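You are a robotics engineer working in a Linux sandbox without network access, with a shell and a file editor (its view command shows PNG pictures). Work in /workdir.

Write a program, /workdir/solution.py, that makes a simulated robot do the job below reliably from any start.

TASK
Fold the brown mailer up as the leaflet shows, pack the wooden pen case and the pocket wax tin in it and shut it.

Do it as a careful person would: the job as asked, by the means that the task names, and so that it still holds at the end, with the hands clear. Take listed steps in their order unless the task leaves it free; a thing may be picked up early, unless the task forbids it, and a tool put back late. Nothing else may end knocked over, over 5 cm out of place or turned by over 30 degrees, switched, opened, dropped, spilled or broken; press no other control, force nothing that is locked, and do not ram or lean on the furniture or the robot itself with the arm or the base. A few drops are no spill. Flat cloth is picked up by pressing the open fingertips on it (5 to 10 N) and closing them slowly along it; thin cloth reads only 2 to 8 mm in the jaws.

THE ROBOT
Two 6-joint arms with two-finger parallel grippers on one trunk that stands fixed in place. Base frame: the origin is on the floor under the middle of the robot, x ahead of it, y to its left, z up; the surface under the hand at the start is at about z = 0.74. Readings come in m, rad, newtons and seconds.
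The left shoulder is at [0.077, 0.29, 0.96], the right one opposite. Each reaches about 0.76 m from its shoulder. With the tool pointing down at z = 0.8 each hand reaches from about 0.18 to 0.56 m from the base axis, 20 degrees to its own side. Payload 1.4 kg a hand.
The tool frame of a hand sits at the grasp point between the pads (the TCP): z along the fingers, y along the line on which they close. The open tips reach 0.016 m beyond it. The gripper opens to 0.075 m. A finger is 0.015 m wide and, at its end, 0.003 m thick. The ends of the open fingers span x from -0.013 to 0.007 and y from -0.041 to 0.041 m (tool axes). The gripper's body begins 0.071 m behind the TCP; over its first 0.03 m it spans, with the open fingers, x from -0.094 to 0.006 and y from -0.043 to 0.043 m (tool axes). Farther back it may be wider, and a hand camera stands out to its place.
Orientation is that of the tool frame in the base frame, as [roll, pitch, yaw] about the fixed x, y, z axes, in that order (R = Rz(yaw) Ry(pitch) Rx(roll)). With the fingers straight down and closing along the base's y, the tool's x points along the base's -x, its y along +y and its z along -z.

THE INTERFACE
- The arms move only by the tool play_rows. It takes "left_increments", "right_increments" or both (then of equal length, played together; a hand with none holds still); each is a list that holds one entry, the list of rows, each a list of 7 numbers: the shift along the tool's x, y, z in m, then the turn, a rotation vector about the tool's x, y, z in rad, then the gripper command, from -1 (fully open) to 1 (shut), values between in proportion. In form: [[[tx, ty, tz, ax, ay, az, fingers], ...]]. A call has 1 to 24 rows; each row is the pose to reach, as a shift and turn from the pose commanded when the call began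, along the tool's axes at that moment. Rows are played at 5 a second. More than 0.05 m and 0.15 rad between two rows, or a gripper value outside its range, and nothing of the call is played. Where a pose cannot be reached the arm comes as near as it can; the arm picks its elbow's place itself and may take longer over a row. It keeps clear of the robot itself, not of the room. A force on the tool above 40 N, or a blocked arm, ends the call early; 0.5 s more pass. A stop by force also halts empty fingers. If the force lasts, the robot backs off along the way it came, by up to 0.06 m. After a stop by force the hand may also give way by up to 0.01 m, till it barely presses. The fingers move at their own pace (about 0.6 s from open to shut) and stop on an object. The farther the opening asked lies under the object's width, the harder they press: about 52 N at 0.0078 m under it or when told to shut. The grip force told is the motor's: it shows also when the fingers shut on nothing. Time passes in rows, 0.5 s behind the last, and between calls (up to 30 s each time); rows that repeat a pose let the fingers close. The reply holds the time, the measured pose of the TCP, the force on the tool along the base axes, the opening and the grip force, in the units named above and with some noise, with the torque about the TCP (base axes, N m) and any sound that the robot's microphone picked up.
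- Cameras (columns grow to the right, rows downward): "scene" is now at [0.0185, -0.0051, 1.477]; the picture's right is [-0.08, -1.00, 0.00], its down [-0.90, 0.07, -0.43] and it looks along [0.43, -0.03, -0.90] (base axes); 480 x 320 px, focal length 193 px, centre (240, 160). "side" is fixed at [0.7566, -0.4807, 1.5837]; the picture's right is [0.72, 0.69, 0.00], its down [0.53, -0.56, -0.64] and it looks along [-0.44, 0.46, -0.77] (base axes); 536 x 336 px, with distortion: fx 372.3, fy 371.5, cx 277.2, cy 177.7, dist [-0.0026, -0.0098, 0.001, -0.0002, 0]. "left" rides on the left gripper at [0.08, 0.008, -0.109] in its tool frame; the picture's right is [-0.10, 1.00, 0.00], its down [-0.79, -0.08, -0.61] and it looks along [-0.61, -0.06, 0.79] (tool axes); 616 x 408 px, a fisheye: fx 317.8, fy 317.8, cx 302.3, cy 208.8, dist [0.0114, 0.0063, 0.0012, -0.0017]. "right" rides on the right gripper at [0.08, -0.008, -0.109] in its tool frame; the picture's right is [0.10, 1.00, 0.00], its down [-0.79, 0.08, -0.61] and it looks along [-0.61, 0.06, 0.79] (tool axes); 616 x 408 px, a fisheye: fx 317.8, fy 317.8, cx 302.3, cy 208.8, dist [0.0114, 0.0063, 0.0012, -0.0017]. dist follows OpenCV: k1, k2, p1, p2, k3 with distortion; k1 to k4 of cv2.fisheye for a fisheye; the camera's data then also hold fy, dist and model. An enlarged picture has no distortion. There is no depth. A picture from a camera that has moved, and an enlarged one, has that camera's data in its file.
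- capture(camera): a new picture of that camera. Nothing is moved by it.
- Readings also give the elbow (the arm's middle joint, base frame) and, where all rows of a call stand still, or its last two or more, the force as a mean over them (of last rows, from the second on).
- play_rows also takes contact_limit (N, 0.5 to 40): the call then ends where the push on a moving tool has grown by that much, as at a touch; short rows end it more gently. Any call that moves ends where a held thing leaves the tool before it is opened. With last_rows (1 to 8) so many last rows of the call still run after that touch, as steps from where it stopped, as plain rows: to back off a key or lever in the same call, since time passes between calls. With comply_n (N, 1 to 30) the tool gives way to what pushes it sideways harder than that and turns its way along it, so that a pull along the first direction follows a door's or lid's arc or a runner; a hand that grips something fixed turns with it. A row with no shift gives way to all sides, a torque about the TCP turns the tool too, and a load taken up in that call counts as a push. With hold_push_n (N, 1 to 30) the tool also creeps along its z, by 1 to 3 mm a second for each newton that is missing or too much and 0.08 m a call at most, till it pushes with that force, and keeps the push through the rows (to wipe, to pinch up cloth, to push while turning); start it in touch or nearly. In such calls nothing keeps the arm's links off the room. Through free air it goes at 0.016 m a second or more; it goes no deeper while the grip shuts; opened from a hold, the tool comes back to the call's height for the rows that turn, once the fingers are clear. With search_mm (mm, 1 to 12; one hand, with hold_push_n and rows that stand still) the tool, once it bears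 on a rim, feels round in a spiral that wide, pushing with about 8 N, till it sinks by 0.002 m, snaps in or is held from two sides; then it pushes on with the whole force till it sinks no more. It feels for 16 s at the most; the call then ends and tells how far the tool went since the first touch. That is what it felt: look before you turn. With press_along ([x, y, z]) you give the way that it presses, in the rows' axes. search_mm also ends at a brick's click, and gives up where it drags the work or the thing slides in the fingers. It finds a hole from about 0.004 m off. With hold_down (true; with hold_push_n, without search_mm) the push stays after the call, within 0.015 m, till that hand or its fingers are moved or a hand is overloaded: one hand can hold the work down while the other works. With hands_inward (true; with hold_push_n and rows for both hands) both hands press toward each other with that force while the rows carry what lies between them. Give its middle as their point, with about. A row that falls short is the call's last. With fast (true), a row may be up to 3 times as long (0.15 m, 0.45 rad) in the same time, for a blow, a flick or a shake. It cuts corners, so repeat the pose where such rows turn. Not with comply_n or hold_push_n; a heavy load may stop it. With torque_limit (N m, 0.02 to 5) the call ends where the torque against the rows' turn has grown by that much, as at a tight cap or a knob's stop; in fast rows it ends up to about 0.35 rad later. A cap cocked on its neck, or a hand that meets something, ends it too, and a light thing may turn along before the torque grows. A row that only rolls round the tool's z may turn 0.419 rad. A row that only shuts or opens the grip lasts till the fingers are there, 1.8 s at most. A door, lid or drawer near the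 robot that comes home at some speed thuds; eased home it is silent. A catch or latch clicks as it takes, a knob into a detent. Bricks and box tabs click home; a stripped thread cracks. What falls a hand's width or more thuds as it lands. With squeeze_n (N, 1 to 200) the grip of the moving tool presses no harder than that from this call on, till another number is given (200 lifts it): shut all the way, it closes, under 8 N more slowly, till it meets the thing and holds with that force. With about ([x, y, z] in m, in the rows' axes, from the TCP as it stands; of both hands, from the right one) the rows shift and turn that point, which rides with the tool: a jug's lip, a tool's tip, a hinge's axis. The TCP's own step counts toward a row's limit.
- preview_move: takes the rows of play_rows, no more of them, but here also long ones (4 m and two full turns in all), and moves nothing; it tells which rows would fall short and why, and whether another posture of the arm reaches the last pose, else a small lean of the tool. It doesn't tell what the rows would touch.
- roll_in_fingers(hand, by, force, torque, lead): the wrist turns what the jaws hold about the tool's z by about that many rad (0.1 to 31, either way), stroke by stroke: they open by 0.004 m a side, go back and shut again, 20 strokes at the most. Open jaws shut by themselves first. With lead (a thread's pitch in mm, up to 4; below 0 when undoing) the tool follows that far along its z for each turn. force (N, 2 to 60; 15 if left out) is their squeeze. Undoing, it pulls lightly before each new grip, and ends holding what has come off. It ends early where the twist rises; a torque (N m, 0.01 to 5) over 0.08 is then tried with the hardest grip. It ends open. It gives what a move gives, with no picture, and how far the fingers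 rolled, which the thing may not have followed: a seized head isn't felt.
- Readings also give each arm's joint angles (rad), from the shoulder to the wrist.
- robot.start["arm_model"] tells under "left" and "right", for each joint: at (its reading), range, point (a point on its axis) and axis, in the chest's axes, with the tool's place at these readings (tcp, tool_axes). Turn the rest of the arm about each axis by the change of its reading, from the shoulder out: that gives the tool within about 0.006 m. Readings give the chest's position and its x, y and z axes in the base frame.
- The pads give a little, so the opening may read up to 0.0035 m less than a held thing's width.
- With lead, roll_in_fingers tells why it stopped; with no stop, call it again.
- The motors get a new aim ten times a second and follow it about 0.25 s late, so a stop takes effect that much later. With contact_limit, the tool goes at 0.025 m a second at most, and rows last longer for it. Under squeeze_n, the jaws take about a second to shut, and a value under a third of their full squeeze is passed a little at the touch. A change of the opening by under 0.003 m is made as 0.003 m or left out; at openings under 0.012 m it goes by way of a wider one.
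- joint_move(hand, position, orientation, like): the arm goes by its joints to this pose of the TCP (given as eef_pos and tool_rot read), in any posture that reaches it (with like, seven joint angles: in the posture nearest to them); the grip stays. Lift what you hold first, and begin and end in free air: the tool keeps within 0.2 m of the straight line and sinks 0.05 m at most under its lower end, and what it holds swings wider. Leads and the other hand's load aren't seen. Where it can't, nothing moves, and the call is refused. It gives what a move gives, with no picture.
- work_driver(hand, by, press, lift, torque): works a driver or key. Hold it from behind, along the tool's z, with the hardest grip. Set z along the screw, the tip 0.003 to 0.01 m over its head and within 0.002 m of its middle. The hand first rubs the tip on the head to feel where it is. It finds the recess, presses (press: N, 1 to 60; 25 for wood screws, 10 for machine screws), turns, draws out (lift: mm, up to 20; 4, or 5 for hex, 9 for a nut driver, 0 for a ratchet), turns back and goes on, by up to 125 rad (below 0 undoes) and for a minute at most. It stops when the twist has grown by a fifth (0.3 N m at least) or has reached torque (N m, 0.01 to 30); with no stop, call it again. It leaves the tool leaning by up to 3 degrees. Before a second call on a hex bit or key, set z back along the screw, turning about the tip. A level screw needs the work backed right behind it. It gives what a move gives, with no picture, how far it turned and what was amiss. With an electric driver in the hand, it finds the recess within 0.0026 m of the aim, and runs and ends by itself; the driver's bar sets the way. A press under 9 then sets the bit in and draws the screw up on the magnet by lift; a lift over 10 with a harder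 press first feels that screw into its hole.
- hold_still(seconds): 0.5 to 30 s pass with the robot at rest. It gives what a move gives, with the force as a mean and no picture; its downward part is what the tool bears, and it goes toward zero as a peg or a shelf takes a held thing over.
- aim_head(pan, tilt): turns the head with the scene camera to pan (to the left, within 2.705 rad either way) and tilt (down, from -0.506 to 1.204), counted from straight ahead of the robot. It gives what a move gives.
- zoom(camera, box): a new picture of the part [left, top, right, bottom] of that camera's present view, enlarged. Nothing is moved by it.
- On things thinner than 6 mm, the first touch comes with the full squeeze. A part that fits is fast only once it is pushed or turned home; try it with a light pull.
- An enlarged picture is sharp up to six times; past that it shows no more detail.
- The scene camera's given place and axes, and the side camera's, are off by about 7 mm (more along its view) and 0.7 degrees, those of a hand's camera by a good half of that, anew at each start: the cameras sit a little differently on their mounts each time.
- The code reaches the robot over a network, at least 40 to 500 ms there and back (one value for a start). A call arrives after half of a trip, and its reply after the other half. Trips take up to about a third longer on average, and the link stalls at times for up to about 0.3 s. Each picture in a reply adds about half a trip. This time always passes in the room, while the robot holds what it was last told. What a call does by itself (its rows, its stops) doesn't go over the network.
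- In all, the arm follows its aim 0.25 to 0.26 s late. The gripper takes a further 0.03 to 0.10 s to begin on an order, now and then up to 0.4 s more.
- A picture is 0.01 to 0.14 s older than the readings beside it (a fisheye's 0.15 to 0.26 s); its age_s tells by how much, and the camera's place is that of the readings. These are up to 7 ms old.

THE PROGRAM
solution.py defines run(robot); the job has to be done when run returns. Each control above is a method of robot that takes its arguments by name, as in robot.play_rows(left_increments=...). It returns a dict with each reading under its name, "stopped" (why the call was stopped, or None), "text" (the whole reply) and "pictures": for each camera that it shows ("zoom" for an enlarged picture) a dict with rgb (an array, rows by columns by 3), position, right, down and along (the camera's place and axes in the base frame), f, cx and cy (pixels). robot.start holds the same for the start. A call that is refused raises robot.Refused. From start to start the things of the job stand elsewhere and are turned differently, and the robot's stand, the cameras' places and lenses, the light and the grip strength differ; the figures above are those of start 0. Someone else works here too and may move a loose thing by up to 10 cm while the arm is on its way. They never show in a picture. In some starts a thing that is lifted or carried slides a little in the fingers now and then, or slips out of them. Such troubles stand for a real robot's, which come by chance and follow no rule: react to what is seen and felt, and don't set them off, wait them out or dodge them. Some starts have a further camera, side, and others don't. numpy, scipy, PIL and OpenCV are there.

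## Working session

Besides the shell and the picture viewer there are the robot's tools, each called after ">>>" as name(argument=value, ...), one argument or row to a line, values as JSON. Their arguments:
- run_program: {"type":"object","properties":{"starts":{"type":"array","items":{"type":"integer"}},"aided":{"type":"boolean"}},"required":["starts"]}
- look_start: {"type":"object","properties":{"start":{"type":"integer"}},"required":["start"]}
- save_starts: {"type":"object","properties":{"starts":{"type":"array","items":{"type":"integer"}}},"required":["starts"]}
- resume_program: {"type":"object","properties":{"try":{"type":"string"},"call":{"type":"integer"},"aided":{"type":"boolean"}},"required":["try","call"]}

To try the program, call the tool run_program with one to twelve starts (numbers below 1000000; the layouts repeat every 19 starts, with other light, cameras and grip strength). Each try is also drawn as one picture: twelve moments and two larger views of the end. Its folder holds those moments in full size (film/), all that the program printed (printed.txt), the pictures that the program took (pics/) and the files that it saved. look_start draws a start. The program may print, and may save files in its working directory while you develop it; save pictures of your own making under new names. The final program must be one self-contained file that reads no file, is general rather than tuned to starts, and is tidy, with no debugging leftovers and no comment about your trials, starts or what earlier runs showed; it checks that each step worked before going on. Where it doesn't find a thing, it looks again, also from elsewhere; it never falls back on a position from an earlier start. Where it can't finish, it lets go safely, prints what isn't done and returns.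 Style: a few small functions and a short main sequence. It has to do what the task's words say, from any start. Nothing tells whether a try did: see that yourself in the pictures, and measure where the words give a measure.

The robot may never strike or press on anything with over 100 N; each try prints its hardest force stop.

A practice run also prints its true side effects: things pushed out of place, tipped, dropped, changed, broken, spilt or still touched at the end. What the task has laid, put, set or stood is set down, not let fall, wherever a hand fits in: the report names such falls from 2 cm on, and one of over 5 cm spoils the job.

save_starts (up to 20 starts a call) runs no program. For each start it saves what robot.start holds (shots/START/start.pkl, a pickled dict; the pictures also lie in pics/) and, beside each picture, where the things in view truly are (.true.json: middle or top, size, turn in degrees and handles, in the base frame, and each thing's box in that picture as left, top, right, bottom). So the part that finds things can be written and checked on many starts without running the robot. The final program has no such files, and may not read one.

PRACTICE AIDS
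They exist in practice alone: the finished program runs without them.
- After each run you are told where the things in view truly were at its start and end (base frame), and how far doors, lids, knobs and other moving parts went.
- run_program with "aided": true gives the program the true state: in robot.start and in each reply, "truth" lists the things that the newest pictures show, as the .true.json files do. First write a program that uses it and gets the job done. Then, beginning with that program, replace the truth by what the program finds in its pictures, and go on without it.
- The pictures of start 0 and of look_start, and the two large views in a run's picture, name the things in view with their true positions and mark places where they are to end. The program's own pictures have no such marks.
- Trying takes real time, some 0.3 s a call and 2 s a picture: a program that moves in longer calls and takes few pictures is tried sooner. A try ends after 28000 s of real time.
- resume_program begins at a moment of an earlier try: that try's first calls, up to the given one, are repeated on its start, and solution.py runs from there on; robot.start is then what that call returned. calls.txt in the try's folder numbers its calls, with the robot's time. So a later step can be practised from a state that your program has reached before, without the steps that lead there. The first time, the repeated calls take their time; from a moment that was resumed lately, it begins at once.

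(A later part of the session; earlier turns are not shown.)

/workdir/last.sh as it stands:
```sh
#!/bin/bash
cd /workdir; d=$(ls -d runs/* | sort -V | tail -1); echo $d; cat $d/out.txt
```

```bash
cd /workdir && ./last.sh | cut -c1-150
```

```text
runs/030_start1
ROUND [90.8 62.3] -90.74942378417218
40 dragged l [-74.2 -97.1   4.8] e [-10.   10.6   1.8] [2.2 2.3 0.5] F [-4 -3  8] w0.0  box+29,-42,+37
40 dragged r [119.5  -7.    4. ] e [-2.1 -9.4  1. ] [-2.1  0.4  0.4] F [-4  7  6] w0.0  box+29,-42,+37
ROUND [48.4 32.9] -53.74942378417218
44 dragged l [-119.5  -36.5    5.1] e [8.1 5.7 2.1] [ 1.6 -1.4 -0.1] F [-4 -1  6] w0.0  box-1,-25,+22
44 dragged r [ 76.  -76.3   4.8] e [-11.  -10.2   1.8] [-2.1  2.3  0.5] F [1 5 6] w0.0  box-1,-25,+22
ROUND [27.2 19.2] -31.74942378417218
48 dragged l [-98.8  53.9   5.1] e [11.1  3.1  2.1] [ 0.5 -2.1 -0.2] F [-3  0  7] w0.0  box-9,-20,+15
48 dragged r [ 42.2 -92.1   4.6] e [-13.4  -4.    1.6] [-0.8  3.2 -0.6] F [3 2 4] w0.0  box-9,-20,+15
ROUND [9.1 8.4] -16.749423784172183
52 dragged l [-52.7 105.2   5.2] e [9.1 1.7 2.2] [ 0.2 -1.8 -0.3] F [-3  0  6] w0.0  box-4,-6,+5
52 dragged r [ 20.9 -92.4   4.3] e [-13.3  -2.4   1.3] [-0.2  3.2 -0.8] F [4 1 4] w0.0  box-4,-6,+5
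ROUND [3.  3.5] -10.749423784172185
56 dragged l [-28.6 119.5   5.2] e [9.8 1.1 2.2] [ 0.3 -2.2 -0.1] F [-4  1  6] w0.0  box-2,-1,+1
56 dragged r [ 10.1 -90.7   4.1] e [-14.4  -2.4   1.1] [ 0.   3.3 -0.7] F [4 1 4] w0.0  box-2,-1,+1
STATE R call 59
62 over l [ 25.2 254.4  12.9] e [-0.2 -0.1 -0. ] [0.1 0.1 0.7] F [ 4  1 -3] w74.4  box+0,+0,-0
65 pressed l [ 18.  257.5  -3. ] e [-7.4  2.9 -6.9] [1.4 0.9 0.6] F [-3 -2 30] w74.2  box+0,+0,-0
66 gripped l [ 18.1 257.1  -3.1] e [-7.4  2.5 -7. ] [1.5 0.8 0.4] F [-4  0 29] w69.6  box-0,+2,-0
67 shift l [ 18.3 258.4  -3. ] e [-7.2  3.8 -6.9] [1.6 0.8 0.5] F [-5 -2 29] w69.6  box-0,+2,-0
68 shift l [ 18.1 257.3  -3.1] e [-7.3  2.7 -7. ] [1.7 0.8 0.4] F [-4 -1 29] w69.6  box-0,+2,-0
69 lean l [ 22.4 247.   23.6] e [-3.   3.2 -4.4] [0.7 0.7 0.8] F [ 3  3 22] w51.4 tuck=46 box+0,+0,-0
72 open l [ 27.8 249.3  82. ] e [2.4 5.5 4. ] [ 1.9 -0.6 -0.2] F [-1  2 -3] w61.4 tuck=20 box-1,-1,-0
77 over r [ 31.1 -87.8  11.6] e [-4.3 -1.2 -1.3] [-0.1  0.9  0.9] F [ 2  2 -3] w74.9 tuck~20 box-1,-1,-0
80 pressed r [ 28.3 -91.5  -2. ] e [-7.1 -4.9 -6. ] [-1.3  0.9  1.3] F [-4  4 29] w74.4 tuck~20 box-1,-1,-0
81 gripped r [ 28.7 -92.7  -2.3] e [-6.8 -6.1 -6.2] [-1.6  0.6  1.4] F [-4  2 30] w70.1 tuck~20 box-1,-2,-0
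82 shift r [ 28.7 -92.9  -2.3] e [-6.7 -6.3 -6.2] [-1.6  0.6  1.5] F [-3  2 30] w70.1 tuck~20 box-1,-2,-0
83 shift r [ 28.8 -93.2  -2.3] e [-6.7 -6.6 -6.2] [-1.8  0.5  1.4] F [-4  3 29] w70.1 tuck~20 box-1,-2,-0
84 lean r [ 29.7 -69.4  21.9] e [-5.7  6.3 -6.2] [ 1.8  0.8 -1.4] F [ 1  1 19] w49.7 front=12 tuck~20 box-1,-3,-0
87 open r [ 34.2 -74.6  78.8] e [-1.3  1.1  0.7] [-0.5  0.5  1. ] F [-1  0 -3] w59.8 front=12 tuck~20 box-0,-4,-0
93 hold l [-6.3 35.6  2. ] e [-0.4  0.3 -2.3] [ 0.7 -0.4  0.3] F [-1  1 23] w0.0 front=12 tuck~20 box-1,-0,-0
STATE held call 93
97 before r [  28.  -124.5   23.8] e [-3.   0.4 -0.2] [ 0.1  0.9 -0.2] F [0 0 3] w39.8 front=12 tuck~20 box-1,-0,-0
99 front r [ 29.2 -77.3  31.5] e [-1.8 -8.9 -9.5] [-2.6  1.1 -1.1] F [-1 -4 -5] w40.1 front=30 tuck~20 box-1,-0,-0
100 front r [ 28.7 -59.6  35.2] e [ -2.3 -16.8 -11.3] [-3.5  0.8 -1.3] F [ 0 -5 -4] w40.3 front=52 tuck~20 box-1,-0,-0
101 front r [ 27.3 -45.6  27.1] e [ -3.7 -27.7  -7.4] [-5.5  1.1 -1.4] F [-4 -9  2] w40.3 front=70 tuck~20 box-1,-0,-0
102 front r [ 26.8 -37.6   6.9] e [ -4.2 -31.4  -7.6] [-6.1  1.3 -1.8] F [ -4 -10   5] w40.3 front=71 tuck~20 box-1,-0,-0
103 flat r [ 25.4 -39.4   5.6] e [ -5.6 -33.2  -8.9] [-6.6  1.2 -0.8] F [ 1 -6 18] w39.8 front=71 tuck~20 box-1,-0,-0
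109 held r [ 31.  -37.3   0.2] e [  0.  -12.2  -7.8] [-1.4  0.2 -1.6] F [ 1 -3 21] w1.9 front=36 tuck~20 box+4,+23,-0 tilt1
STATE front call 109
113 before l [-17.7 287.4  38.9] e [ 1.3 -0.6 -1.5] [-0.  -0.8 -0.2] F [ 0  1 -2] w74.9 front=36 tuck=20 box+4,+23,-0 tilt1
114 under l [-20.2 214.   37.7] e [-1.2  5.9 -2.7] [0.8 0.3 0.4] F [ 3  9 -3] w74.9 front=37 back=2 lid=2 tuck=21 box+3,+23,-0 tilt1
115 lid l [-18.6 184.9 120.3] e [ 0.4 15.3 -1.5] [2.8 0.1 1.2] F [-2  6 -1] w74.9 front=52 back=8 lid=6 tuck=18 box+4,+21,-0 tilt16
116 lid l [-19.2 113.7 168.1] e [-0.2 17.5 -1.2] [3.  0.1 0.8] F [-7  5  1] w74.9 front=46 back=46 lid=10 box+4,+22,-0 tilt10
117 lid l [-17.9  10.  176.1] e [1.1 3.7 2.3] [ 0.4 -0.4  0.1] F [-8  7 -2] w74.9 front=49 back=86 lid=7 tuck=5 box+4,+21,-0 tilt13
118 out l [-16.  229.  197.9] e [ 3.   1.8 -0.7] [ 0.4 -0.7  0.3] F [-6 -3 -1] w74.9 front=36 back=36 tuck=9 box+3,+23,-0
STATE lifted call 118
120 under l [-21.2 208.5  51.4] e [-1.2  8.5  1.7] [-0.1  1.1  1.1] F [ 2  8 -1] w0.0 front=36 back=18 lid=-3 tuck=13 box+3,+23,-0
121 back l [-16.2 173.5 112.1] e [ 3.8 12.   5.9] [0.6 0.3 1.7] F [3 8 2] w0.0 front=36 back=29 lid=2 tuck=24 box+4,+23,-0 tilt1
122 back l [-18.4 110.7 128.1] e [1.6 3.1 4.8] [-0.2  0.1  0.5] F [5 3 2] w0.0 front=36 back=31 lid=5 tuck=83 box+4,+23,-0
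123 back l [-19.2  59.8 121.8] e [0.8 2.1 7. ] [-0.8  0.6  0.6] F [-7  4  5] w0.0 front=36 back=46 lid=6 tuck=116 box+3,+23,-0
124 back l [-20.3  21.9  88.7] e [-0.3  0.1 -0.8] [0.1 0.8 0.7] F [-5  3  1] w0.0 front=36 back=34 tuck~116 box+3,+23,-0
125 back l [-20.7   0.2  61.7] e [-0.7  0.4  1. ] [-0.2  0.2  0.7] F [-6  3  1] w0.0 front=36 back=34 tuck~116 box+3,+23,-0
126 back l [-17.5 -16.7  33.7] e [ 2.5  1.8 -0.3] [0.4 0.1 0.9] F [-6  4  2] w0.0 front=36 back=34 tuck~116 box+3,+23,-0
127 dwell l [-15.5 -18.6  34.5] e [ 4.5 -0.1  0.6] [ 0.3 -0.3  0.9] F [-5  4  2] w0.0 front=36 back=34 tuck~116 box+3,+23,-0
127  r [ 30.9 -37.3   0.2] e [ -0.1 -12.2  -7.8] [-1.2 -0.4 -1.3] F [ 0 -5 22] w1.9 front=36 back=34 tuck~116 box+3,+23,-0
128 out l [-19.2 136.4 111.6] e [ 0.8  1.6 -1.5] [0.4 0.1 0.2] F [-6 -3  1] w0.0 front=36 back=30 tuck=46 box+3,+23,-0
li=-6 lt=-7 lo=-65 lbe=-13 front=55 back=29 tuck~46 box-25,-276,+6 tilt32
STATE end call 132
```

```bash
cd /workdir; ls; wc -l src/*
```

```text
__pycache__
chk.py
dev.py
last.sh
mk.sh
mont.py
my
old
pics
pics.sh
runs
shots
solution.py
src
start0
t1.py
   47 src/box.py
   49 src/calib.py
   28 src/cam.py
   96 src/dbg.py
   31 src/e5.py
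   21 src/e6.py
   13 src/e7.py
   28 src/e8.py
   95 src/flat.py
  170 src/fold.py
   71 src/geo.py
   46 src/kin.py
  117 src/rig.py
  812 total
```

```bash
cd /workdir; cat src/geo.py src/kin.py src/cam.py src/box.py src/rig.py
```

```text
"""Folds the mailer in the leaflet's order, packs the pen case and the tin, and shuts the lid.

Lengths are in mm and angles in degrees (joint angles in rad). The mailer's frame lies on the table under the middle
of its floor: X runs along the box to the right, Y from the front wall toward the lid, Z up.
"""
import cv2
import numpy as np
from scipy.optimize import least_squares
from scipy.spatial.transform import Rotation


# ---------------------------------------------------------------- geometry

def unit(v):
    return np.asarray(v, float) / np.linalg.norm(v)


def rot(axis, deg):
    axis = np.eye(3)['xyz'.index(axis)] if isinstance(axis, str) else unit(axis)
    return cv2.Rodrigues(np.radians(deg) * axis)[0]


def rotvec(R):
    return Rotation.from_matrix(R).as_rotvec()


def pose(p=(0, 0, 0), R=np.eye(3)):
    T = np.eye(4)
    T[:3, :3], T[:3, 3] = R, p
    return T


def inv(T):
    return pose(-T[:3, :3].T @ T[:3, 3], T[:3, :3].T)


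def apply(T, P):
    return np.asarray(P, float) @ T[:3, :3].T + T[:3, 3]


def about(point, axis, deg):
    R = rot(axis, deg)
    return pose(point - R @ point, R)


def nudge(x):
    return pose(x[:3], cv2.Rodrigues(np.radians(x[3:6]))[0])


def slide(x):
    return pose([x[0], x[1], 0], rot('z', x[2]))


def heading(T):
    return np.degrees(np.arctan2(T[1, 0], T[0, 0]))


def gap(A, B):
    return np.linalg.norm(B[:3, 3] - A[:3, 3]), np.degrees(np.linalg.norm(rotvec(A[:3, :3].T @ B[:3, :3])))


def between(A, B, u):
    turn = cv2.Rodrigues(u * rotvec(A[:3, :3].T @ B[:3, :3]))[0]
    return pose(A[:3, 3] + u * (B[:3, 3] - A[:3, 3]), A[:3, :3] @ turn)


def steps(A, B, mm, deg):
    """Poses from A (left out) to B that lie no farther apart than this."""
    d, a = gap(A, B)
    n = int(max(d / mm, a / deg)) + 1
    return [between(A, B, (k + 1) / n) for k in range(n)]
# ---------------------------------------------------------------- the arms
# Hand poses are those of the fingertips: the tool frame, moved forward to the fingers' end.

SIDE = {'left': 1, 'right': -1}
TIP = pose([0, 0, 16])
Q_LOW = np.array([-2.583, -1.535, 0.035, -1.535, 0.035, -2.059])
Q_HIGH = np.array([3.019, 2.059, 3.054, 1.535, 3.106, 2.059])
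FRICTION = np.array([7, 23, 16, 22, 22, 26]) / 1000
SAG = np.array([0, 3, 4, 0, 0, 0]) / 1000
STIFFNESS = np.array([80, 80, 80, 40, 10, 10]) * 1000


def joints(side, T):
    """Joint angles (elbow up) for the hand pose T; a pose beyond reach gives a stretched elbow."""
    R = T[:3, :3]
    w = T[:3, 3] - R @ [44, 0, 182.3] - [60, 300 * side, 960]
    swing = np.arctan2(w[1], w[0])
    back = rot('z', -np.degrees(swing))
    z = back @ R[:, 2]
    pitch, yaw = (np.arctan2(-z[2], z[0]) + np.pi / 2) % (2 * np.pi) - np.pi / 2, np.arcsin(np.clip(z[1], -1, 1))
    r, h = np.hypot(w[0], w[1]) - 20 - 74 * np.cos(pitch), w[2] + 74 * np.sin(pitch)
    a, b = 264, np.hypot(245, 60)
    d = np.clip(np.hypot(r, h), a - b + 0.01, a + b - 0.01)
    upper = np.arctan2(h, r) + np.arccos((a * a + d * d - b * b) / (2 * a * d))
    fore = upper - np.pi + np.arccos((a * a + b * b - d * d) / (2 * a * b)) - np.arctan2(60, 245)
    y = (back.T @ rot('y', np.degrees(pitch)) @ rot('z', np.degrees(yaw))).T @ R[:, 1]
    return np.array([-side * swing, np.pi / 2 - upper, upper - fore, pitch + fore, np.pi / 2 + side * yaw,
                     -side * np.arctan2(y[2], y[1])])


def margin(side, T):
    """How far (rad) the pose stays from the joint limits and from the stretched elbow."""
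    q = joints(side, T)
    return min((q - Q_LOW).min(), (Q_HIGH - q).min(), q[2] - 0.3)


def forward(side, q):
    """Hand pose and its 6 x 6 Jacobian at these joint angles."""
    points = np.array([[60, 0, 0], [80, 0, 0], [80, 0, 264], [325, 0, 324], [399, 0, 324], [434, 0, 324]])
    axes = np.array([[0, 0, -side], [0, 1, 0], [0, 1, 0], [0, 1, 0], [0, 0, side], [-side, 0, 0]])
    T, lines = pose([0, 300 * side, 960]), []
    for p, a, turn in zip(points, axes, np.degrees(q) - [0, 0, 90, 0, 90, 0]):
        lines.append((apply(T, p), T[:3, :3] @ a))
        T = T @ about(p, a, turn)
    T = T @ pose([581.3, 0, 280], rot('y', 90))
    return T, np.array([[*np.cross(a, T[:3, 3] - p), *a] for p, a in lines]).T
# ---------------------------------------------------------------- pictures

class View:
    """One picture with its camera: T is the camera's pose (x right, y down, z along)."""

    def __init__(self, pic):
        self.rgb = np.asarray(pic['rgb'], np.float32)
        axes = Rotation.from_matrix(np.array([pic['right'], pic['down'], pic['along']]).T).as_matrix()
        self.T = pose(np.array(pic['position']) * 1000, axes)
        self.f = np.array([pic['f'], pic.get('fy', pic['f'])])
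        self.c = np.array([pic['cx'], pic['cy']]) - 0.5
        self.k = np.array(pic['dist']) if pic.get('model') == 'fisheye' else None

    def pixels(self, P, T=None):
        q = apply(inv(self.T if T is None else T), P)
        if self.k is None:
            return self.c + self.f * q[..., :2] / np.maximum(q[..., 2:], 1)
        r = np.linalg.norm(q[..., :2], axis=-1, keepdims=True) + 1e-9
        a = np.arctan2(r, q[..., 2:])
        return self.c + self.f * q[..., :2] / r * a * np.polyval([*self.k[::-1], 1], a * a)

    def inside(self, uv, rim=2):
        h, w = self.rgb.shape[:2]
        return (uv[..., 0] > rim) & (uv[..., 0] < w - 1 - rim) & (uv[..., 1] > rim) & (uv[..., 1] < h - 1 - rim)

    def sample(self, uv):
        uv = uv.astype(np.float32)
        return cv2.remap(self.rgb, uv[..., 0], uv[..., 1], cv2.INTER_LINEAR, borderMode=cv2.BORDER_REPLICATE)
# ---------------------------------------------------------------- the mailer

TABLE = 740
# Right half of the flat blank's outline.
HALF = np.array([(0, -108.5), (5, -110), (9, -114), (10.5, -119), (98.5, -119), (98.5, -117.3), (126.5, -115.4),
                 (151.6, -101), (151.5, -64), (148.5, -60.5), (151, -59), (163, -59), (163, -55), (228.6, -52),
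                 (228.6, 52), (163, 55), (163, 59), (151, 59), (148.5, 60.5), (151.5, 64), (151.5, 101), (126.5, 115.3),
                 (98.5, 117.3), (98.5, 120), (91, 120), (91, 122), (97, 123), (108, 128), (119.8, 138.2),
                 (130.7, 153.2), (142, 169.3), (142, 207), (91, 224.6), (91, 232), (85.3, 232), (85.3, 267),
                 (83.8, 274.5), (79.5, 281), (73, 285.5), (65.3, 287), (0, 287)])
OUTLINE = np.r_[HALF, HALF[-2:0:-1] * [-1, 1]]


def both_halves(half):
    return half + [(-x, y) for x, y in half[::-1]]


def make_panels():
    """Each panel's parent, a point on its crease, the crease's axis and its convex outline in the flat blank."""
    ear = [(97.3, 60.5), (148.5, 60.5), (151.5, 64), (151.5, 101), (126.5, 115.3), (97.3, 117.3)]
    panels = {'floor': (None, 0, 0, both_halves([(100.7, -57.5), (100.7, 57.5)])),
              'front': ('floor', (0, -57.5), (-1, 0), both_halves([(98.5, -119), (98.5, -57.5)])),
              'back': ('floor', (0, 57.5), (1, 0), both_halves([(98.5, 57.5), (98.5, 119)])),
              'lid': ('back', (0, 118.6), (1, 0), both_halves([(91, 118.6), (91, 231)])),
              'tuck': ('lid', (0, 230), (1, 0), both_halves([(85.3, 230), (85.3, 267), (83.8, 274.5), (79.5, 281),
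                                                             (73, 285.5), (65.3, 287)]))}
    for end, u in (('left', -1), ('right', 1)):
        for name, parent, shape in (
                ('front ear', 'front', [(x, -y) for x, y in ear]), ('back ear', 'back', ear),
                ('outer', 'floor', [(100.7, -59), (162.5, -59), (162.5, 59), (100.7, 59)]),
                ('top', end + ' outer', [(161.8, -55), (168.8, -55), (168.8, 55), (161.8, 55)]),
                ('inner', end + ' top', [(168.8, -55), (228.6, -52), (228.6, 52), (168.8, 55)]),
                ('wing', 'lid', [(89.5, 122), (97, 123), (108, 128), (119.8, 138.2), (142, 169.3), (142, 207),
                                 (89.5, 225)])):
            panels[f'{end} {name}'] = parent, (u * shape[0][0], 0), (0, -u), [(u * x, y) for x, y in shape]
    return panels


PANELS = make_panels()


def folded(name, angles):
    """Where the creases' angles put this panel: from the flat blank's coordinates to the mailer's frame."""
    parent, point, axis, _ = PANELS[name]
    if parent is None:
        return np.eye(4)
    return folded(parent, angles) @ about(np.array([*point, 1.5]), [*axis, 0], angles.get(name, 0))
# ---------------------------------------------------------------- moving the arms

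class Trouble(Exception):
    """A step did not go as it should."""


class Arm:
    """One arm: where it is meant to be (aim), and the command that gets a soft arm with friction there."""

    def __init__(self, name, reply):
        self.name, self.side, self.u = name, SIDE[name], -SIDE[name]
        self.zero, self.mount, self.width = np.zeros(6), np.eye(4), 75
        self.note(reply)
        self.restart()

    def restart(self):
        self.lead, self.trim = np.zeros((2, 6))
        self.force, self.point = np.zeros((2, 3))
        self.cmd, self.aim, self.q = self.read, self.now(), self.joints_now()

    def note(self, reply):
        R = Rotation.from_euler('xyz', reply[self.name + '_tool_rot']).as_matrix()
        self.read = pose(np.array(reply[self.name + '_eef_pos']) * 1000, R) @ TIP
        self.opening = reply[self.name + '_width'] * 1000

    def joints_now(self):
        return joints(self.side, self.read) + self.zero

    def now(self):
        return forward(self.side, self.joints_now())[0]

    def commands(self, T):
        """The rows that take the hand to T, pushing with its force and leaning into each joint's friction."""
        q = joints(self.side, T)
        q += forward(self.side, q)[1].T @ np.r_[self.force, np.cross(T[:3, :3] @ self.point, self.force)] / STIFFNESS
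        lead = np.clip(self.lead + (q - self.q) / 0.002, -1, 1)
        self.trim *= np.clip(1 - abs(lead - self.lead) / 2, 0, 1) * np.exp(-abs(q - self.q) / 0.5)
        start = self.cmd
        self.cmd = forward(self.side, q - self.zero + lead * FRICTION - SAG + self.trim)[0]
        self.aim, self.q, self.lead = T, q, lead
        return [T @ TIP for T in steps(start @ inv(TIP), self.cmd @ inv(TIP), 49, 8.5)]

    def line(self, *goals, pace=35):
        """Poses from the present aim through the goals, a row apart."""
        return [T for A, B in zip([self.aim, *goals], goals) for T in steps(A, B, pace, min(pace / 2.2, 7.5))]

    def miss(self):
        """How far the worse fingertip is from its aim."""
        tips = [[0, 20, 0], [0, -20, 0], [0, 0, -30]]
        return np.linalg.norm(apply(self.now(), tips) - apply(self.aim, tips), axis=1).max()

    def correct(self):
        error = joints(self.side, self.aim) - self.joints_now()
        off = abs(error) > [0.002, 0.002, 0.002, 0.003, 0.004, 0.008]
        short = off & (error * self.lead > 0)
        self.trim = np.where(short, self.trim + error, np.where(off, 0, self.trim)).clip(-0.09, 0.09)
        self.lead = np.where(off, np.sign(error), self.lead)


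class Rig:
    """The robot, with what is known of the mailer: its pose (box) and the angles of its creases."""

    def __init__(self, robot):
        self.robot = robot
        self.left, self.right = self.arms = [Arm(name, robot.start) for name in SIDE]
        self.box, self.angles = np.eye(4), {}

    def call(self, control, **arguments):
        reply = getattr(self.robot, control)(**arguments)
        for arm in self.arms:
            if arm.name + '_eef_pos' in reply:
                arm.note(reply)
        return reply

    def other(self, arm):
        return self.left if arm is self.right else self.right

    def play(self, paths, **options):
        """Plays one list of hand poses for each arm, together."""
        rows = {arm: [arm.cmd] for arm in paths}
        for i in range(max(map(len, paths.values()))):
            parts = {arm: arm.commands(path[min(i, len(path) - 1)]) for arm, path in paths.items()}
            n = max(map(len, parts.values()))
            for arm, part in parts.items():
                rows[arm] += (part + part[-1:] * n)[:n]
        for i in range(0, max(map(len, rows.values())) - 1, 24):
            increments = {}
            for arm, poses in rows.items():
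                moves = [TIP @ inv(poses[i]) @ T @ inv(TIP) for T in poses[i + 1:i + 25]]
                increments[arm.name + '_increments'] = [
                    [np.r_[T[:3, 3] / 1000, rotvec(T[:3, :3]), 1 - arm.width / 37.5].tolist() for T in moves]]
            reply = self.call('play_rows', **increments, **options)
            if reply['stopped'] or 'out of reach' in reply['text']:
                for arm in paths:
                    arm.restart()
                raise Trouble(reply['stopped'] or 'a pose was out of reach')

    def go(self, arm, *goals, pace=35, width=None, **options):
        arm.width = arm.width if width is None else width
        self.play({arm: arm.line(*goals, pace=pace)}, **options)

    def settle(self, arm, within=1.5, tries=3):
        for _ in range(tries):
            if arm.miss() > within:
                arm.correct()
                self.play({arm: [arm.aim] * 2})

    def grip(self, arm, width, force=200):
        self.go(arm, arm.aim, width=width, squeeze_n=force)

    def press(self, arm, newtons, point=(0, 0, 0)):
        arm.force, arm.point = np.array([0, 0, -newtons], float), np.array(point, float)
        self.play({arm: [arm.aim] * 2})

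    def at(self, p, R, tip=(0, 0, 0)):
        """The hand pose with this point of the hand at p; p and R are in the mailer's frame."""
        return self.box @ pose(p, R) @ pose(-np.array(tip))
```

```bash
cd /workdir; cat src/calib.py src/fold.py src/dbg.py src/e8.py src/e5.py; cat mk.sh last.sh pics.sh
```

```text
# ---------------------------------------------------------------- learning where the hands truly are

DOWN = np.diag([-1.0, 1.0, -1.0])


def survey_poses(side, centre):
    x, y = np.clip(centre[0], 330, 400), side * np.clip(side * centre[1], -40, 120)
    table = [(0, 50, 900, 0, 0, 0), (0, 140, 840, -90, 0, 0), (0, 40, 830, -90, -40, 0), (30, 20, 830, -30, -15, -25),
             (-20, 80, 830, 0, -45, 0), (-10, 100, 840, 45, 0, 0), (-20, 120, 840, -45, 20, 0), (-30, 20, 830, -60, 0, 15)]
    return [pose([x + dx, y + side * dy, z], rot('y', pitch) @ rot('x', side * roll) @ rot('z', side * yaw) @ DOWN) @ TIP
            for dx, dy, z, yaw, roll, pitch in table]


def survey(rig, arm):
    """Pictures of the flat blank from several postures: what the joints read and where the camera truly was."""
    shots, tips, drift = [], [], np.eye(4)
    for T in survey_poses(arm.side, rig.box[:3, 3]):
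        if margin(arm.side, T) < 0.08:
            continue
        rig.go(arm, T, T, pace=42)
        view = View(rig.call('capture', camera=arm.name)['pictures'][arm.name])
        camera, information, count = fit_rim(view, inv(rig.box) @ drift @ view.T, (40, 25, 12, 6, 3, 3))
        tips.append([tip_pixel(view.rgb.mean(2), p) for p in view.pixels(apply(arm.read, TIPS))])
        if count > 70:
            drift = rig.box @ camera @ inv(view.T)
            shots.append((joints(arm.side, arm.read), camera, np.linalg.inv(information)))
    return shots, np.median(tips, 0), view, inv(arm.read) @ view.T


def calibrate(rig, surveys):
    """Finds the joints' zero errors, the cameras' mounts and the blank's pose that explain both surveys."""
    def residuals(x):
        box, out = rig.box @ slide(x[:3]), []
        for arm, (shots, tips, view, mount), p in zip(rig.arms, surveys, x[3:].reshape(2, 12)):
            mount = mount @ nudge(p[6:])
            for q, camera, spread in shots:
                E = inv(box @ camera) @ forward(arm.side, q + np.radians(p[:6]))[0] @ mount
                root = np.linalg.cholesky(spread + np.diag([1] * 3 + [0.3] * 3) ** 2)
                out += list(np.linalg.solve(root, np.r_[E[:3, 3], np.degrees(rotvec(E[:3, :3]))]))
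            out += list((view.pixels(TIPS, mount) - tips).ravel() / 0.5)
            out += list(p / np.repeat([1.5, 4, 0.8], [6, 3, 3]))
        return np.array(out)

    x = least_squares(residuals, np.zeros(27), loss='soft_l1', f_scale=2).x
    rig.box = rig.box @ slide(x[:3])
    for arm, p in zip(rig.arms, x[3:].reshape(2, 12)):
        arm.zero, arm.mount = np.radians(p[:6]), nudge(p[6:])
        arm.q = arm.q + arm.zero
        arm.aim = forward(arm.side, arm.q)[0]
# ---------------------------------------------------------------- folding

UP = np.array([0, 0, 1.0])


def held(rig, arm, inward=0, ahead=0, spin=0):
    """A hand's orientation in the mailer's frame, squared to the mailer. With all three zero its fingers point down
    and close from side to side, and its camera faces the robot. Spin turns the camera outward; then the fingers tilt
    away from the robot and toward the other hand."""
    square = rot('z', -90 * round(heading(rig.box) / 90))
    return square @ rot('x', -arm.side * inward) @ rot('y', -ahead) @ rot('z', -arm.side * spin) @ DOWN


def raised(T, mm):
    return pose([0, 0, mm]) @ T


def drawn_back(T, mm):
    return T @ pose([0, 0, -mm])


def parked(arm):
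    return pose([290, 400 * arm.side, 930], DOWN)


def park(rig, *arms):
    rig.play({arm: arm.line(parked(arm), pace=42) for arm in arms})


def let_up(rig, *arms, height=25):
    for arm in arms:
        arm.force = np.zeros(3)
    rig.play({arm: arm.line(raised(arm.aim, 3), raised(arm.aim, height), pace=12) for arm in arms})


def crease_axes(name):
    """A flat panel's crease: its axis, and the level direction that leads from it out across the panel."""
    axis = np.array([*PANELS[name][2], 0.0])
    return axis, np.cross(UP, axis)


def lowest(R, y=0):
    """The corner of the fingertip that meets the table first."""
    return np.array([np.interp(R[2, 0], [-0.1, 0.1], [6, -4]), y, 0])


def pad(R, width, way):
    """The tip of the pad of that finger which lies this way from the other."""
    return np.array([1, width / 2 * np.sign(R[:, 1] @ way), 0])


def on(name, angles, p):
    return apply(folded(name, angles), p)


def drag(rig, goal):
    """Slides the flat blank toward this pose under one fingertip of each hand."""
    centre = np.array([0, 20, 3])
    turn = (heading(goal) - heading(rig.box) + 180) % 360 - 180
    shift = apply(goal, centre) - apply(rig.box, centre)
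    share = min(1, 52 / (abs(turn) + 1e-6), 130 / (np.linalg.norm(shift) + 1e-6))
    turn, shift = 1.15 * share * turn, 1.15 * share * shift

    def tip(arm, u):
        spin = rot('z', (u - 0.5) * turn)
        return pose(apply(rig.box, centre) + u * shift + spin @ [0, 108 * arm.side, 0],
                    rot('z', (u - 0.5) * turn / 2) @ rot('x', -18 * arm.side) @ rot('z', -50 * arm.side) @ DOWN)

    for arm in rig.arms:
        arm.width = 0
    rig.play({arm: arm.line(raised(tip(arm, 0), 60), raised(tip(arm, 0), 12), pace=42) for arm in rig.arms})
    rig.play({arm: arm.line(tip(arm, 0), pace=6) for arm in rig.arms})
    for arm in rig.arms:
        arm.force = -5 * UP
    paths = {}
    for arm in rig.arms:
        path = [tip(arm, u) for u in np.linspace(0, 1, 16)]
        lag = 20 * unit(path[-1][:3, 3] - path[-2][:3, 3])
        paths[arm] = path[:1] + path + [pose(lag * u) @ path[-1] for u in (0.35, 0.7, 1, 1, 0.5, 0)]
    rig.play(paths)
    for arm in rig.arms: show(rig, arm, 'dragged')
    let_up(rig, *rig.arms)


def pry(rig, arm, name, edge, R, lean=45, newtons=24, squeeze=11):
    """Lifts a flat flap. One fingertip presses the card down beyond the crease; the other stands on the table, grips
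    the flap's edge and takes it up as the hand leans in."""
    axis, out = crease_axes(name)
    R = rot(axis, -2.5) @ R
    tip = lowest(R, -37 * np.sign(R[:, 1] @ out))
    spot = np.array([*edge, 0]) - 69.5 * out
    rig.go(arm, rig.at(spot + 70 * UP, R, tip), rig.at(spot + 12 * UP, R, tip), width=75, squeeze_n=squeeze)
    rig.settle(arm); show(rig, arm, 'over')
    rig.go(arm, rig.at(spot + 3 * UP, R, tip), pace=5)
    rig.press(arm, newtons / 2, tip * [1, -0.3, 1])
    rig.press(arm, newtons, tip * [1, 0.25, 1]); show(rig, arm, 'pressed')
    rig.grip(arm, 0, squeeze); show(rig, arm, 'gripped')
    for share in (0.5, 0.75):
        rig.press(arm, newtons, tip * [1, share, 1]); show(rig, arm, 'shift')
    if arm.opening < 52:
        raise Trouble('missed the edge')
    arm.point = tip = tip * [1, arm.opening / 75, 1]
    p = apply(inv(rig.box) @ arm.aim, tip)
    rig.go(arm, *[rig.at(p, rot(axis, a) @ R, tip) for a in np.linspace(0, lean, 13)[1:]]); show(rig, arm, 'lean')
    if arm.opening < 42:
        raise Trouble('lost the edge')
    rig.grip(arm, min(arm.opening + 10, 75))
    rig.press(arm, 3, tip)
    let_up(rig, arm, height=50); show(rig, arm, 'open')


def hold(rig, arm, spot, R, newtons=18):
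    """Presses the card down on the table with shut fingers."""
    tip = lowest(R)
    T = rig.at([*spot, 14], R, tip)
    rig.go(arm, raised(T, 110), T, width=0)
    rig.settle(arm, 2)
    rig.go(arm, raised(T, -10), pace=5)
    rig.press(arm, newtons, tip); show(rig, arm, 'hold')


def trace(rig, arm, poses, pace=10, parts=4, tag=''):
    for part in np.array_split(np.arange(len(poses)), parts):
        rig.go(arm, *[poses[i] for i in part], pace=pace); show(rig, arm, tag)


def crease_front(rig, arm, x):
    """One finger slides under the pried front wall and folds it flat on the floor, where it holds it down."""
    def carry(a, r=33):
        R = held(rig, arm, np.interp(a, [35, 130], [58, 22]), 5)
        p = on('front', {'front': a}, [x, -57.5 - r, -1])
        return rig.at([*p[:2], max(p[2], 7)], R, pad(R, 40, [0, -1, 0]))

    rig.go(arm, raised(carry(0, 78), 70), carry(0, 78), width=40)
    rig.settle(arm); show(rig, arm, 'before')
    rig.go(arm, carry(0, 38), pace=10)
    trace(rig, arm, [carry(a) for a in np.linspace(15, 176, 24)], tag='front')
    R = held(rig, arm, 22, 5)
    rig.press(arm, 10, pad(R, 40, [0, -1, 0])); show(rig, arm, 'flat')
    let_up(rig, rig.other(arm), height=60)
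    p = [x, -25, 8]
    for width in (27, 14, 0):
        arm.point = pad(R, width, [0, -1, 0])
        rig.go(arm, rig.at(p, R, arm.point), width=width)
    rig.go(arm, rig.at(p, held(rig, arm, 54, 5), arm.point), pace=12)
    rig.press(arm, 18, arm.point); show(rig, arm, 'held')


def crease_back(rig, arm, x, top=160):
    """One finger slides under the pried tuck and lifts the lid; the shut fingers then fold the back wall far over."""
    def lift(a, y=225):
        R = held(rig, arm, 63 - 0.6 * a, 5)
        p = on('lid', {'back': a, 'lid': min(a / 3, 9)}, [x, y, -7])
        return rig.at([*p[:2], max(p[2], 7)], R, pad(R, 75, [0, 1, 0]))

    def push(a, off=0):
        R = held(rig, arm, np.interp(a, [70, 150], [58, 30]), 5)
        return rig.at(on('lid', {'back': a}, [x, np.interp(a, [50, 130], [205, 140]), -3 - off]), R)

    rig.go(arm, raised(lift(0, 305), 70), lift(0, 305), width=75)
    rig.settle(arm); show(rig, arm, 'before')
    rig.go(arm, lift(0), pace=10); show(rig, arm, 'under')
    trace(rig, arm, [lift(a) for a in np.linspace(6, 92, 18)], pace=18, parts=3, tag='lid')
    rig.go(arm, *[lift(a) for a in np.linspace(85, 42, 5)], lift(36, 320), pace=25); show(rig, arm, 'out')
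    save(rig, 'lifted')
    rig.go(arm, pose(rig.box[:3, 1] * 80) @ push(30, 25), width=0)
    rig.go(arm, push(30, 25), pace=20); show(rig, arm, 'under')
    trace(rig, arm, [push(a) for a in np.linspace(30, top, 24)], pace=16, parts=6, tag='back')
    rig.call('hold_still', seconds=8); show(rig, arm, 'dwell'); show(rig, rig.other(arm))
    rig.go(arm, *[push(a) for a in np.linspace(top, 85, 8)], push(70, 30), pace=25); show(rig, arm, 'out')
import pickle, time, glob
OUT = open('out.txt', 'w', buffering=1)
np.set_printoptions(precision=1, suppress=True, linewidth=220)
LOG = []
NAMES = {'front wall': 'front', 'back wall': 'back', 'lid': 'lid', 'tuck flap': 'tuck'}
for _e in ('left', 'right'):
    NAMES.update({f'{_e} {a}': f'{_e} {b}' for a, b in [('front ear', 'front ear'), ('back ear', 'back ear'), ('outer wall', 'outer'), ('wall top', 'top'), ('inner wall', 'inner'), ('lid wing', 'wing')]})


def say(*a, **k):
    print(*a, file=OUT, **k)


_call = Rig.call


def _logged(self, control, **kw):
    r = _call(self, control, **kw)
    self.n = getattr(self, 'n', 0) + 1
    self.last = {k: v for k, v in r.items() if k != 'pictures'} if 'left_eef_pos' in r else {**getattr(self, 'last', {}), 'truth': r.get('truth')}
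    if not hasattr(self, 'tr'): self.tr, self.things = {}, {}
    self.fresh = set()
    for t in r.get('truth') or []:
        self.things[t['name']] = t
        if 'now' in t:
            self.tr[NAMES[t['name'][13:]]] = t['now']; self.fresh.add(NAMES[t['name'][13:]])
    for l in r['text'].split('\n'):
        if 'out of reach' in l or 'sound' in l or 'heard' in l or 'click' in l: say(self.n, '!!', l[:300])
    if r.get('stopped'): say(self.n, 'STOPPED', r['stopped'])
    if r.get('pictures'):
        LOG.append(dict(n=self.n, control=control, kw=kw, pictures=r['pictures'], tr=dict(self.tr), fresh=set(self.fresh), things=dict(self.things), box=self.box.copy(), angles=dict(self.angles),
                        arms=[dict(vars(a)) for a in self.arms], extra={k: getattr(self, k) for k in ('head', 'truth0', 'box0') if hasattr(self, k)}))
    return r


Rig.call = _logged


def short(n):
    return ''.join(w[0] for w in n.split()) if ' ' in n else n


def truth_pose(rig):
    t = rig.things['brown mailer']
    return pose([t['centre'][0] * 1000, t['centre'][1] * 1000, TABLE], rot('z', t['yaw']))


def truth_box(rig):
    return rig.box0 @ inv(rig.truth0) @ truth_pose(rig)


def state(rig):
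    if not rig.things: return ''
    d = inv(rig.box) @ truth_box(rig) if hasattr(rig, 'box0') else np.eye(4)
    t = rig.things['brown mailer']
    return ' '.join('%s%s%.0f' % (short(k), '=' if k in rig.fresh else '~', v) for k, v in rig.tr.items() if abs(v) > .9) + ' box%+.0f,%+.0f,%+.0f' % (d[0, 3], d[1, 3], heading(d)) + (' tilt%d' % t['tilt'] if t['tilt'] else '')


def show(rig, arm, tag=''):
    T = arm.now()
    R = rig.box[:3, :3].T
    say(rig.n, tag, arm.name[0], apply(inv(rig.box), T[:3, 3]), 'e', R @ (T - arm.aim)[:3, 3], np.degrees(R @ rotvec(T[:3, :3] @ arm.aim[:3, :3].T)),
        'F', (R @ rig.last[arm.name + '_wrist_force']).round().astype(int), 'w%.1f' % arm.opening, state(rig))


def save(rig, name=None):
    pickle.dump(LOG, open('log.pkl', 'wb'))
    if name:
        pickle.dump(({k: ('View', vars(v)) if isinstance(v, View) else v for k, v in vars(rig).items() if k not in ('robot', 'arms', 'left', 'right')}, [vars(a) for a in rig.arms]), open(f'state_{name}.pkl', 'wb'))
        say('STATE', name, 'call', rig.n)


def load(robot, run, name):
    rig = Rig(robot)
    d, arms = pickle.load(open(glob.glob(f'/workdir/runs/{run:03d}_*/state_{name}.pkl')[0], 'rb'))
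    for k, v in d.items():
        if isinstance(v, tuple) and len(v) == 2 and isinstance(v[0], str) and v[0] == 'View':
            d[k] = View.__new__(View); vars(d[k]).update(v[1])
    vars(rig).update(d)
    for a, v in zip(rig.arms, arms): vars(a).update(v)
    return rig


def peek(rig, p=(0, 0, 30), half=75):
    u = rig.scene.pixels(apply(rig.box, p))
    rig.call('zoom', camera='scene', box=[int(u[0] - half), int(u[1] - half / 1.5), int(u[0] + half), int(u[1] + half / 1.5)])


def guarded(rig, f, *a):
    try:
        f(rig, *a)
    except Trouble as e:
        say('TROUBLE', e)
    except Exception:
        import traceback; say('\n'.join(l[:150] for l in traceback.format_exc().split('\n') if '~~' not in l and '^^' not in l))
    save(rig, "end")
def main(rig):
    b, a = rig.arms
    goal = pose([380, -70, TABLE])
    for k in range(5):
        rig.box = truth_box(rig); d = inv(goal) @ rig.box
        say('ROUND', d[:2, 3], heading(d))
        if abs(heading(d)) < 5 and np.linalg.norm(d[:2, 3]) < 20: break
        drag(rig, goal)
    park(rig, a, b); peek(rig, half=110)
    rig.box = truth_box(rig)
    save(rig, 'R')
    pry(rig, b, 'tuck', (20, 287), held(rig, b, 0, 25))
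    park(rig, b)
    pry(rig, a, 'front', (30, -119), held(rig, a, 0, 25))
    rig.go(a, raised(parked(a), 0))
    rig.box = truth_box(rig)
    hold(rig, b, (-10, 35), held(rig, b, 45, 5))
    save(rig, 'held')
    crease_front(rig, a, 30)
    save(rig, 'front')
    crease_back(rig, b, -20)
    let_up(rig, a, height=10)
    rig.go(a, pose([0, -100, 80]) @ a.aim, pace=15)
    park(rig, a, b); peek(rig, half=110); say(state(rig))


def run(robot):
    guarded(load(robot, 16, 'cal'), main)
def begin(rig):
    park(rig, *rig.arms)
    rig.call('aim_head', pan=0, tilt=1.1)
    rig.scene = View(rig.call('capture', camera='scene')['pictures']['scene'])
    rig.box, score = find_blank(rig.scene)
    surveys = []
    for arm in rig.arms:
        surveys.append(survey(rig, arm))
        park(rig, arm)
    calibrate(rig, surveys)
    rig.scene.T = rig.box @ fit_rim(rig.scene, inv(find_blank(rig.scene)[0]) @ rig.scene.T, (3, 3), slide, 3)[0]
    if rig.things: rig.box0, rig.truth0 = rig.box, truth_pose(rig)
    for arm in rig.arms: say(arm.zero * 1000, arm.mount[:3, 3])
    save(rig, 'cal')


def main(rig):
    begin(rig)
    L, R = rig.arms
    drag(rig, pose([410, 0, TABLE], rot('z', -90)), {'left': (-130, 0), 'right': (130, 0)})
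    park(rig, R)
    rig.go(L, rig.at([-110, 60, 110], held(L, 10, 10)), width=75)
    say(refind_flat(rig, L), state(rig))
    save(rig, 'placed')
    pry(rig, L, (-88, 85), 72, held(L, 0, 15), 42)
    hand_view(rig, L); say(state(rig))
    save(rig, 'pried')


def run(robot):
    guarded(Rig(robot), main)
#!/bin/bash
cd /workdir/src; out=/workdir/solution.py; : > $out
for f in geo kin cam box flat rig calib fold $(cat ../extra.txt 2>/dev/null) "$@"; do cat $f.py >> $out; printf '\n\n' >> $out; done
python3 -m py_compile $out
#!/bin/bash
cd /workdir; d=$(ls -d runs/* | sort -V | tail -1); echo $d; cat $d/out.txt
#!/bin/bash
# pics.sh cols scale n [pattern]: montage of the last n pictures of the last run
cd /workdir; d=$(ls -d runs/* | sort -V | tail -1); python3 mont.py my/a.png $1 $2 $(ls $d/pics/*$4.png | sort -V | tail -$3)
```

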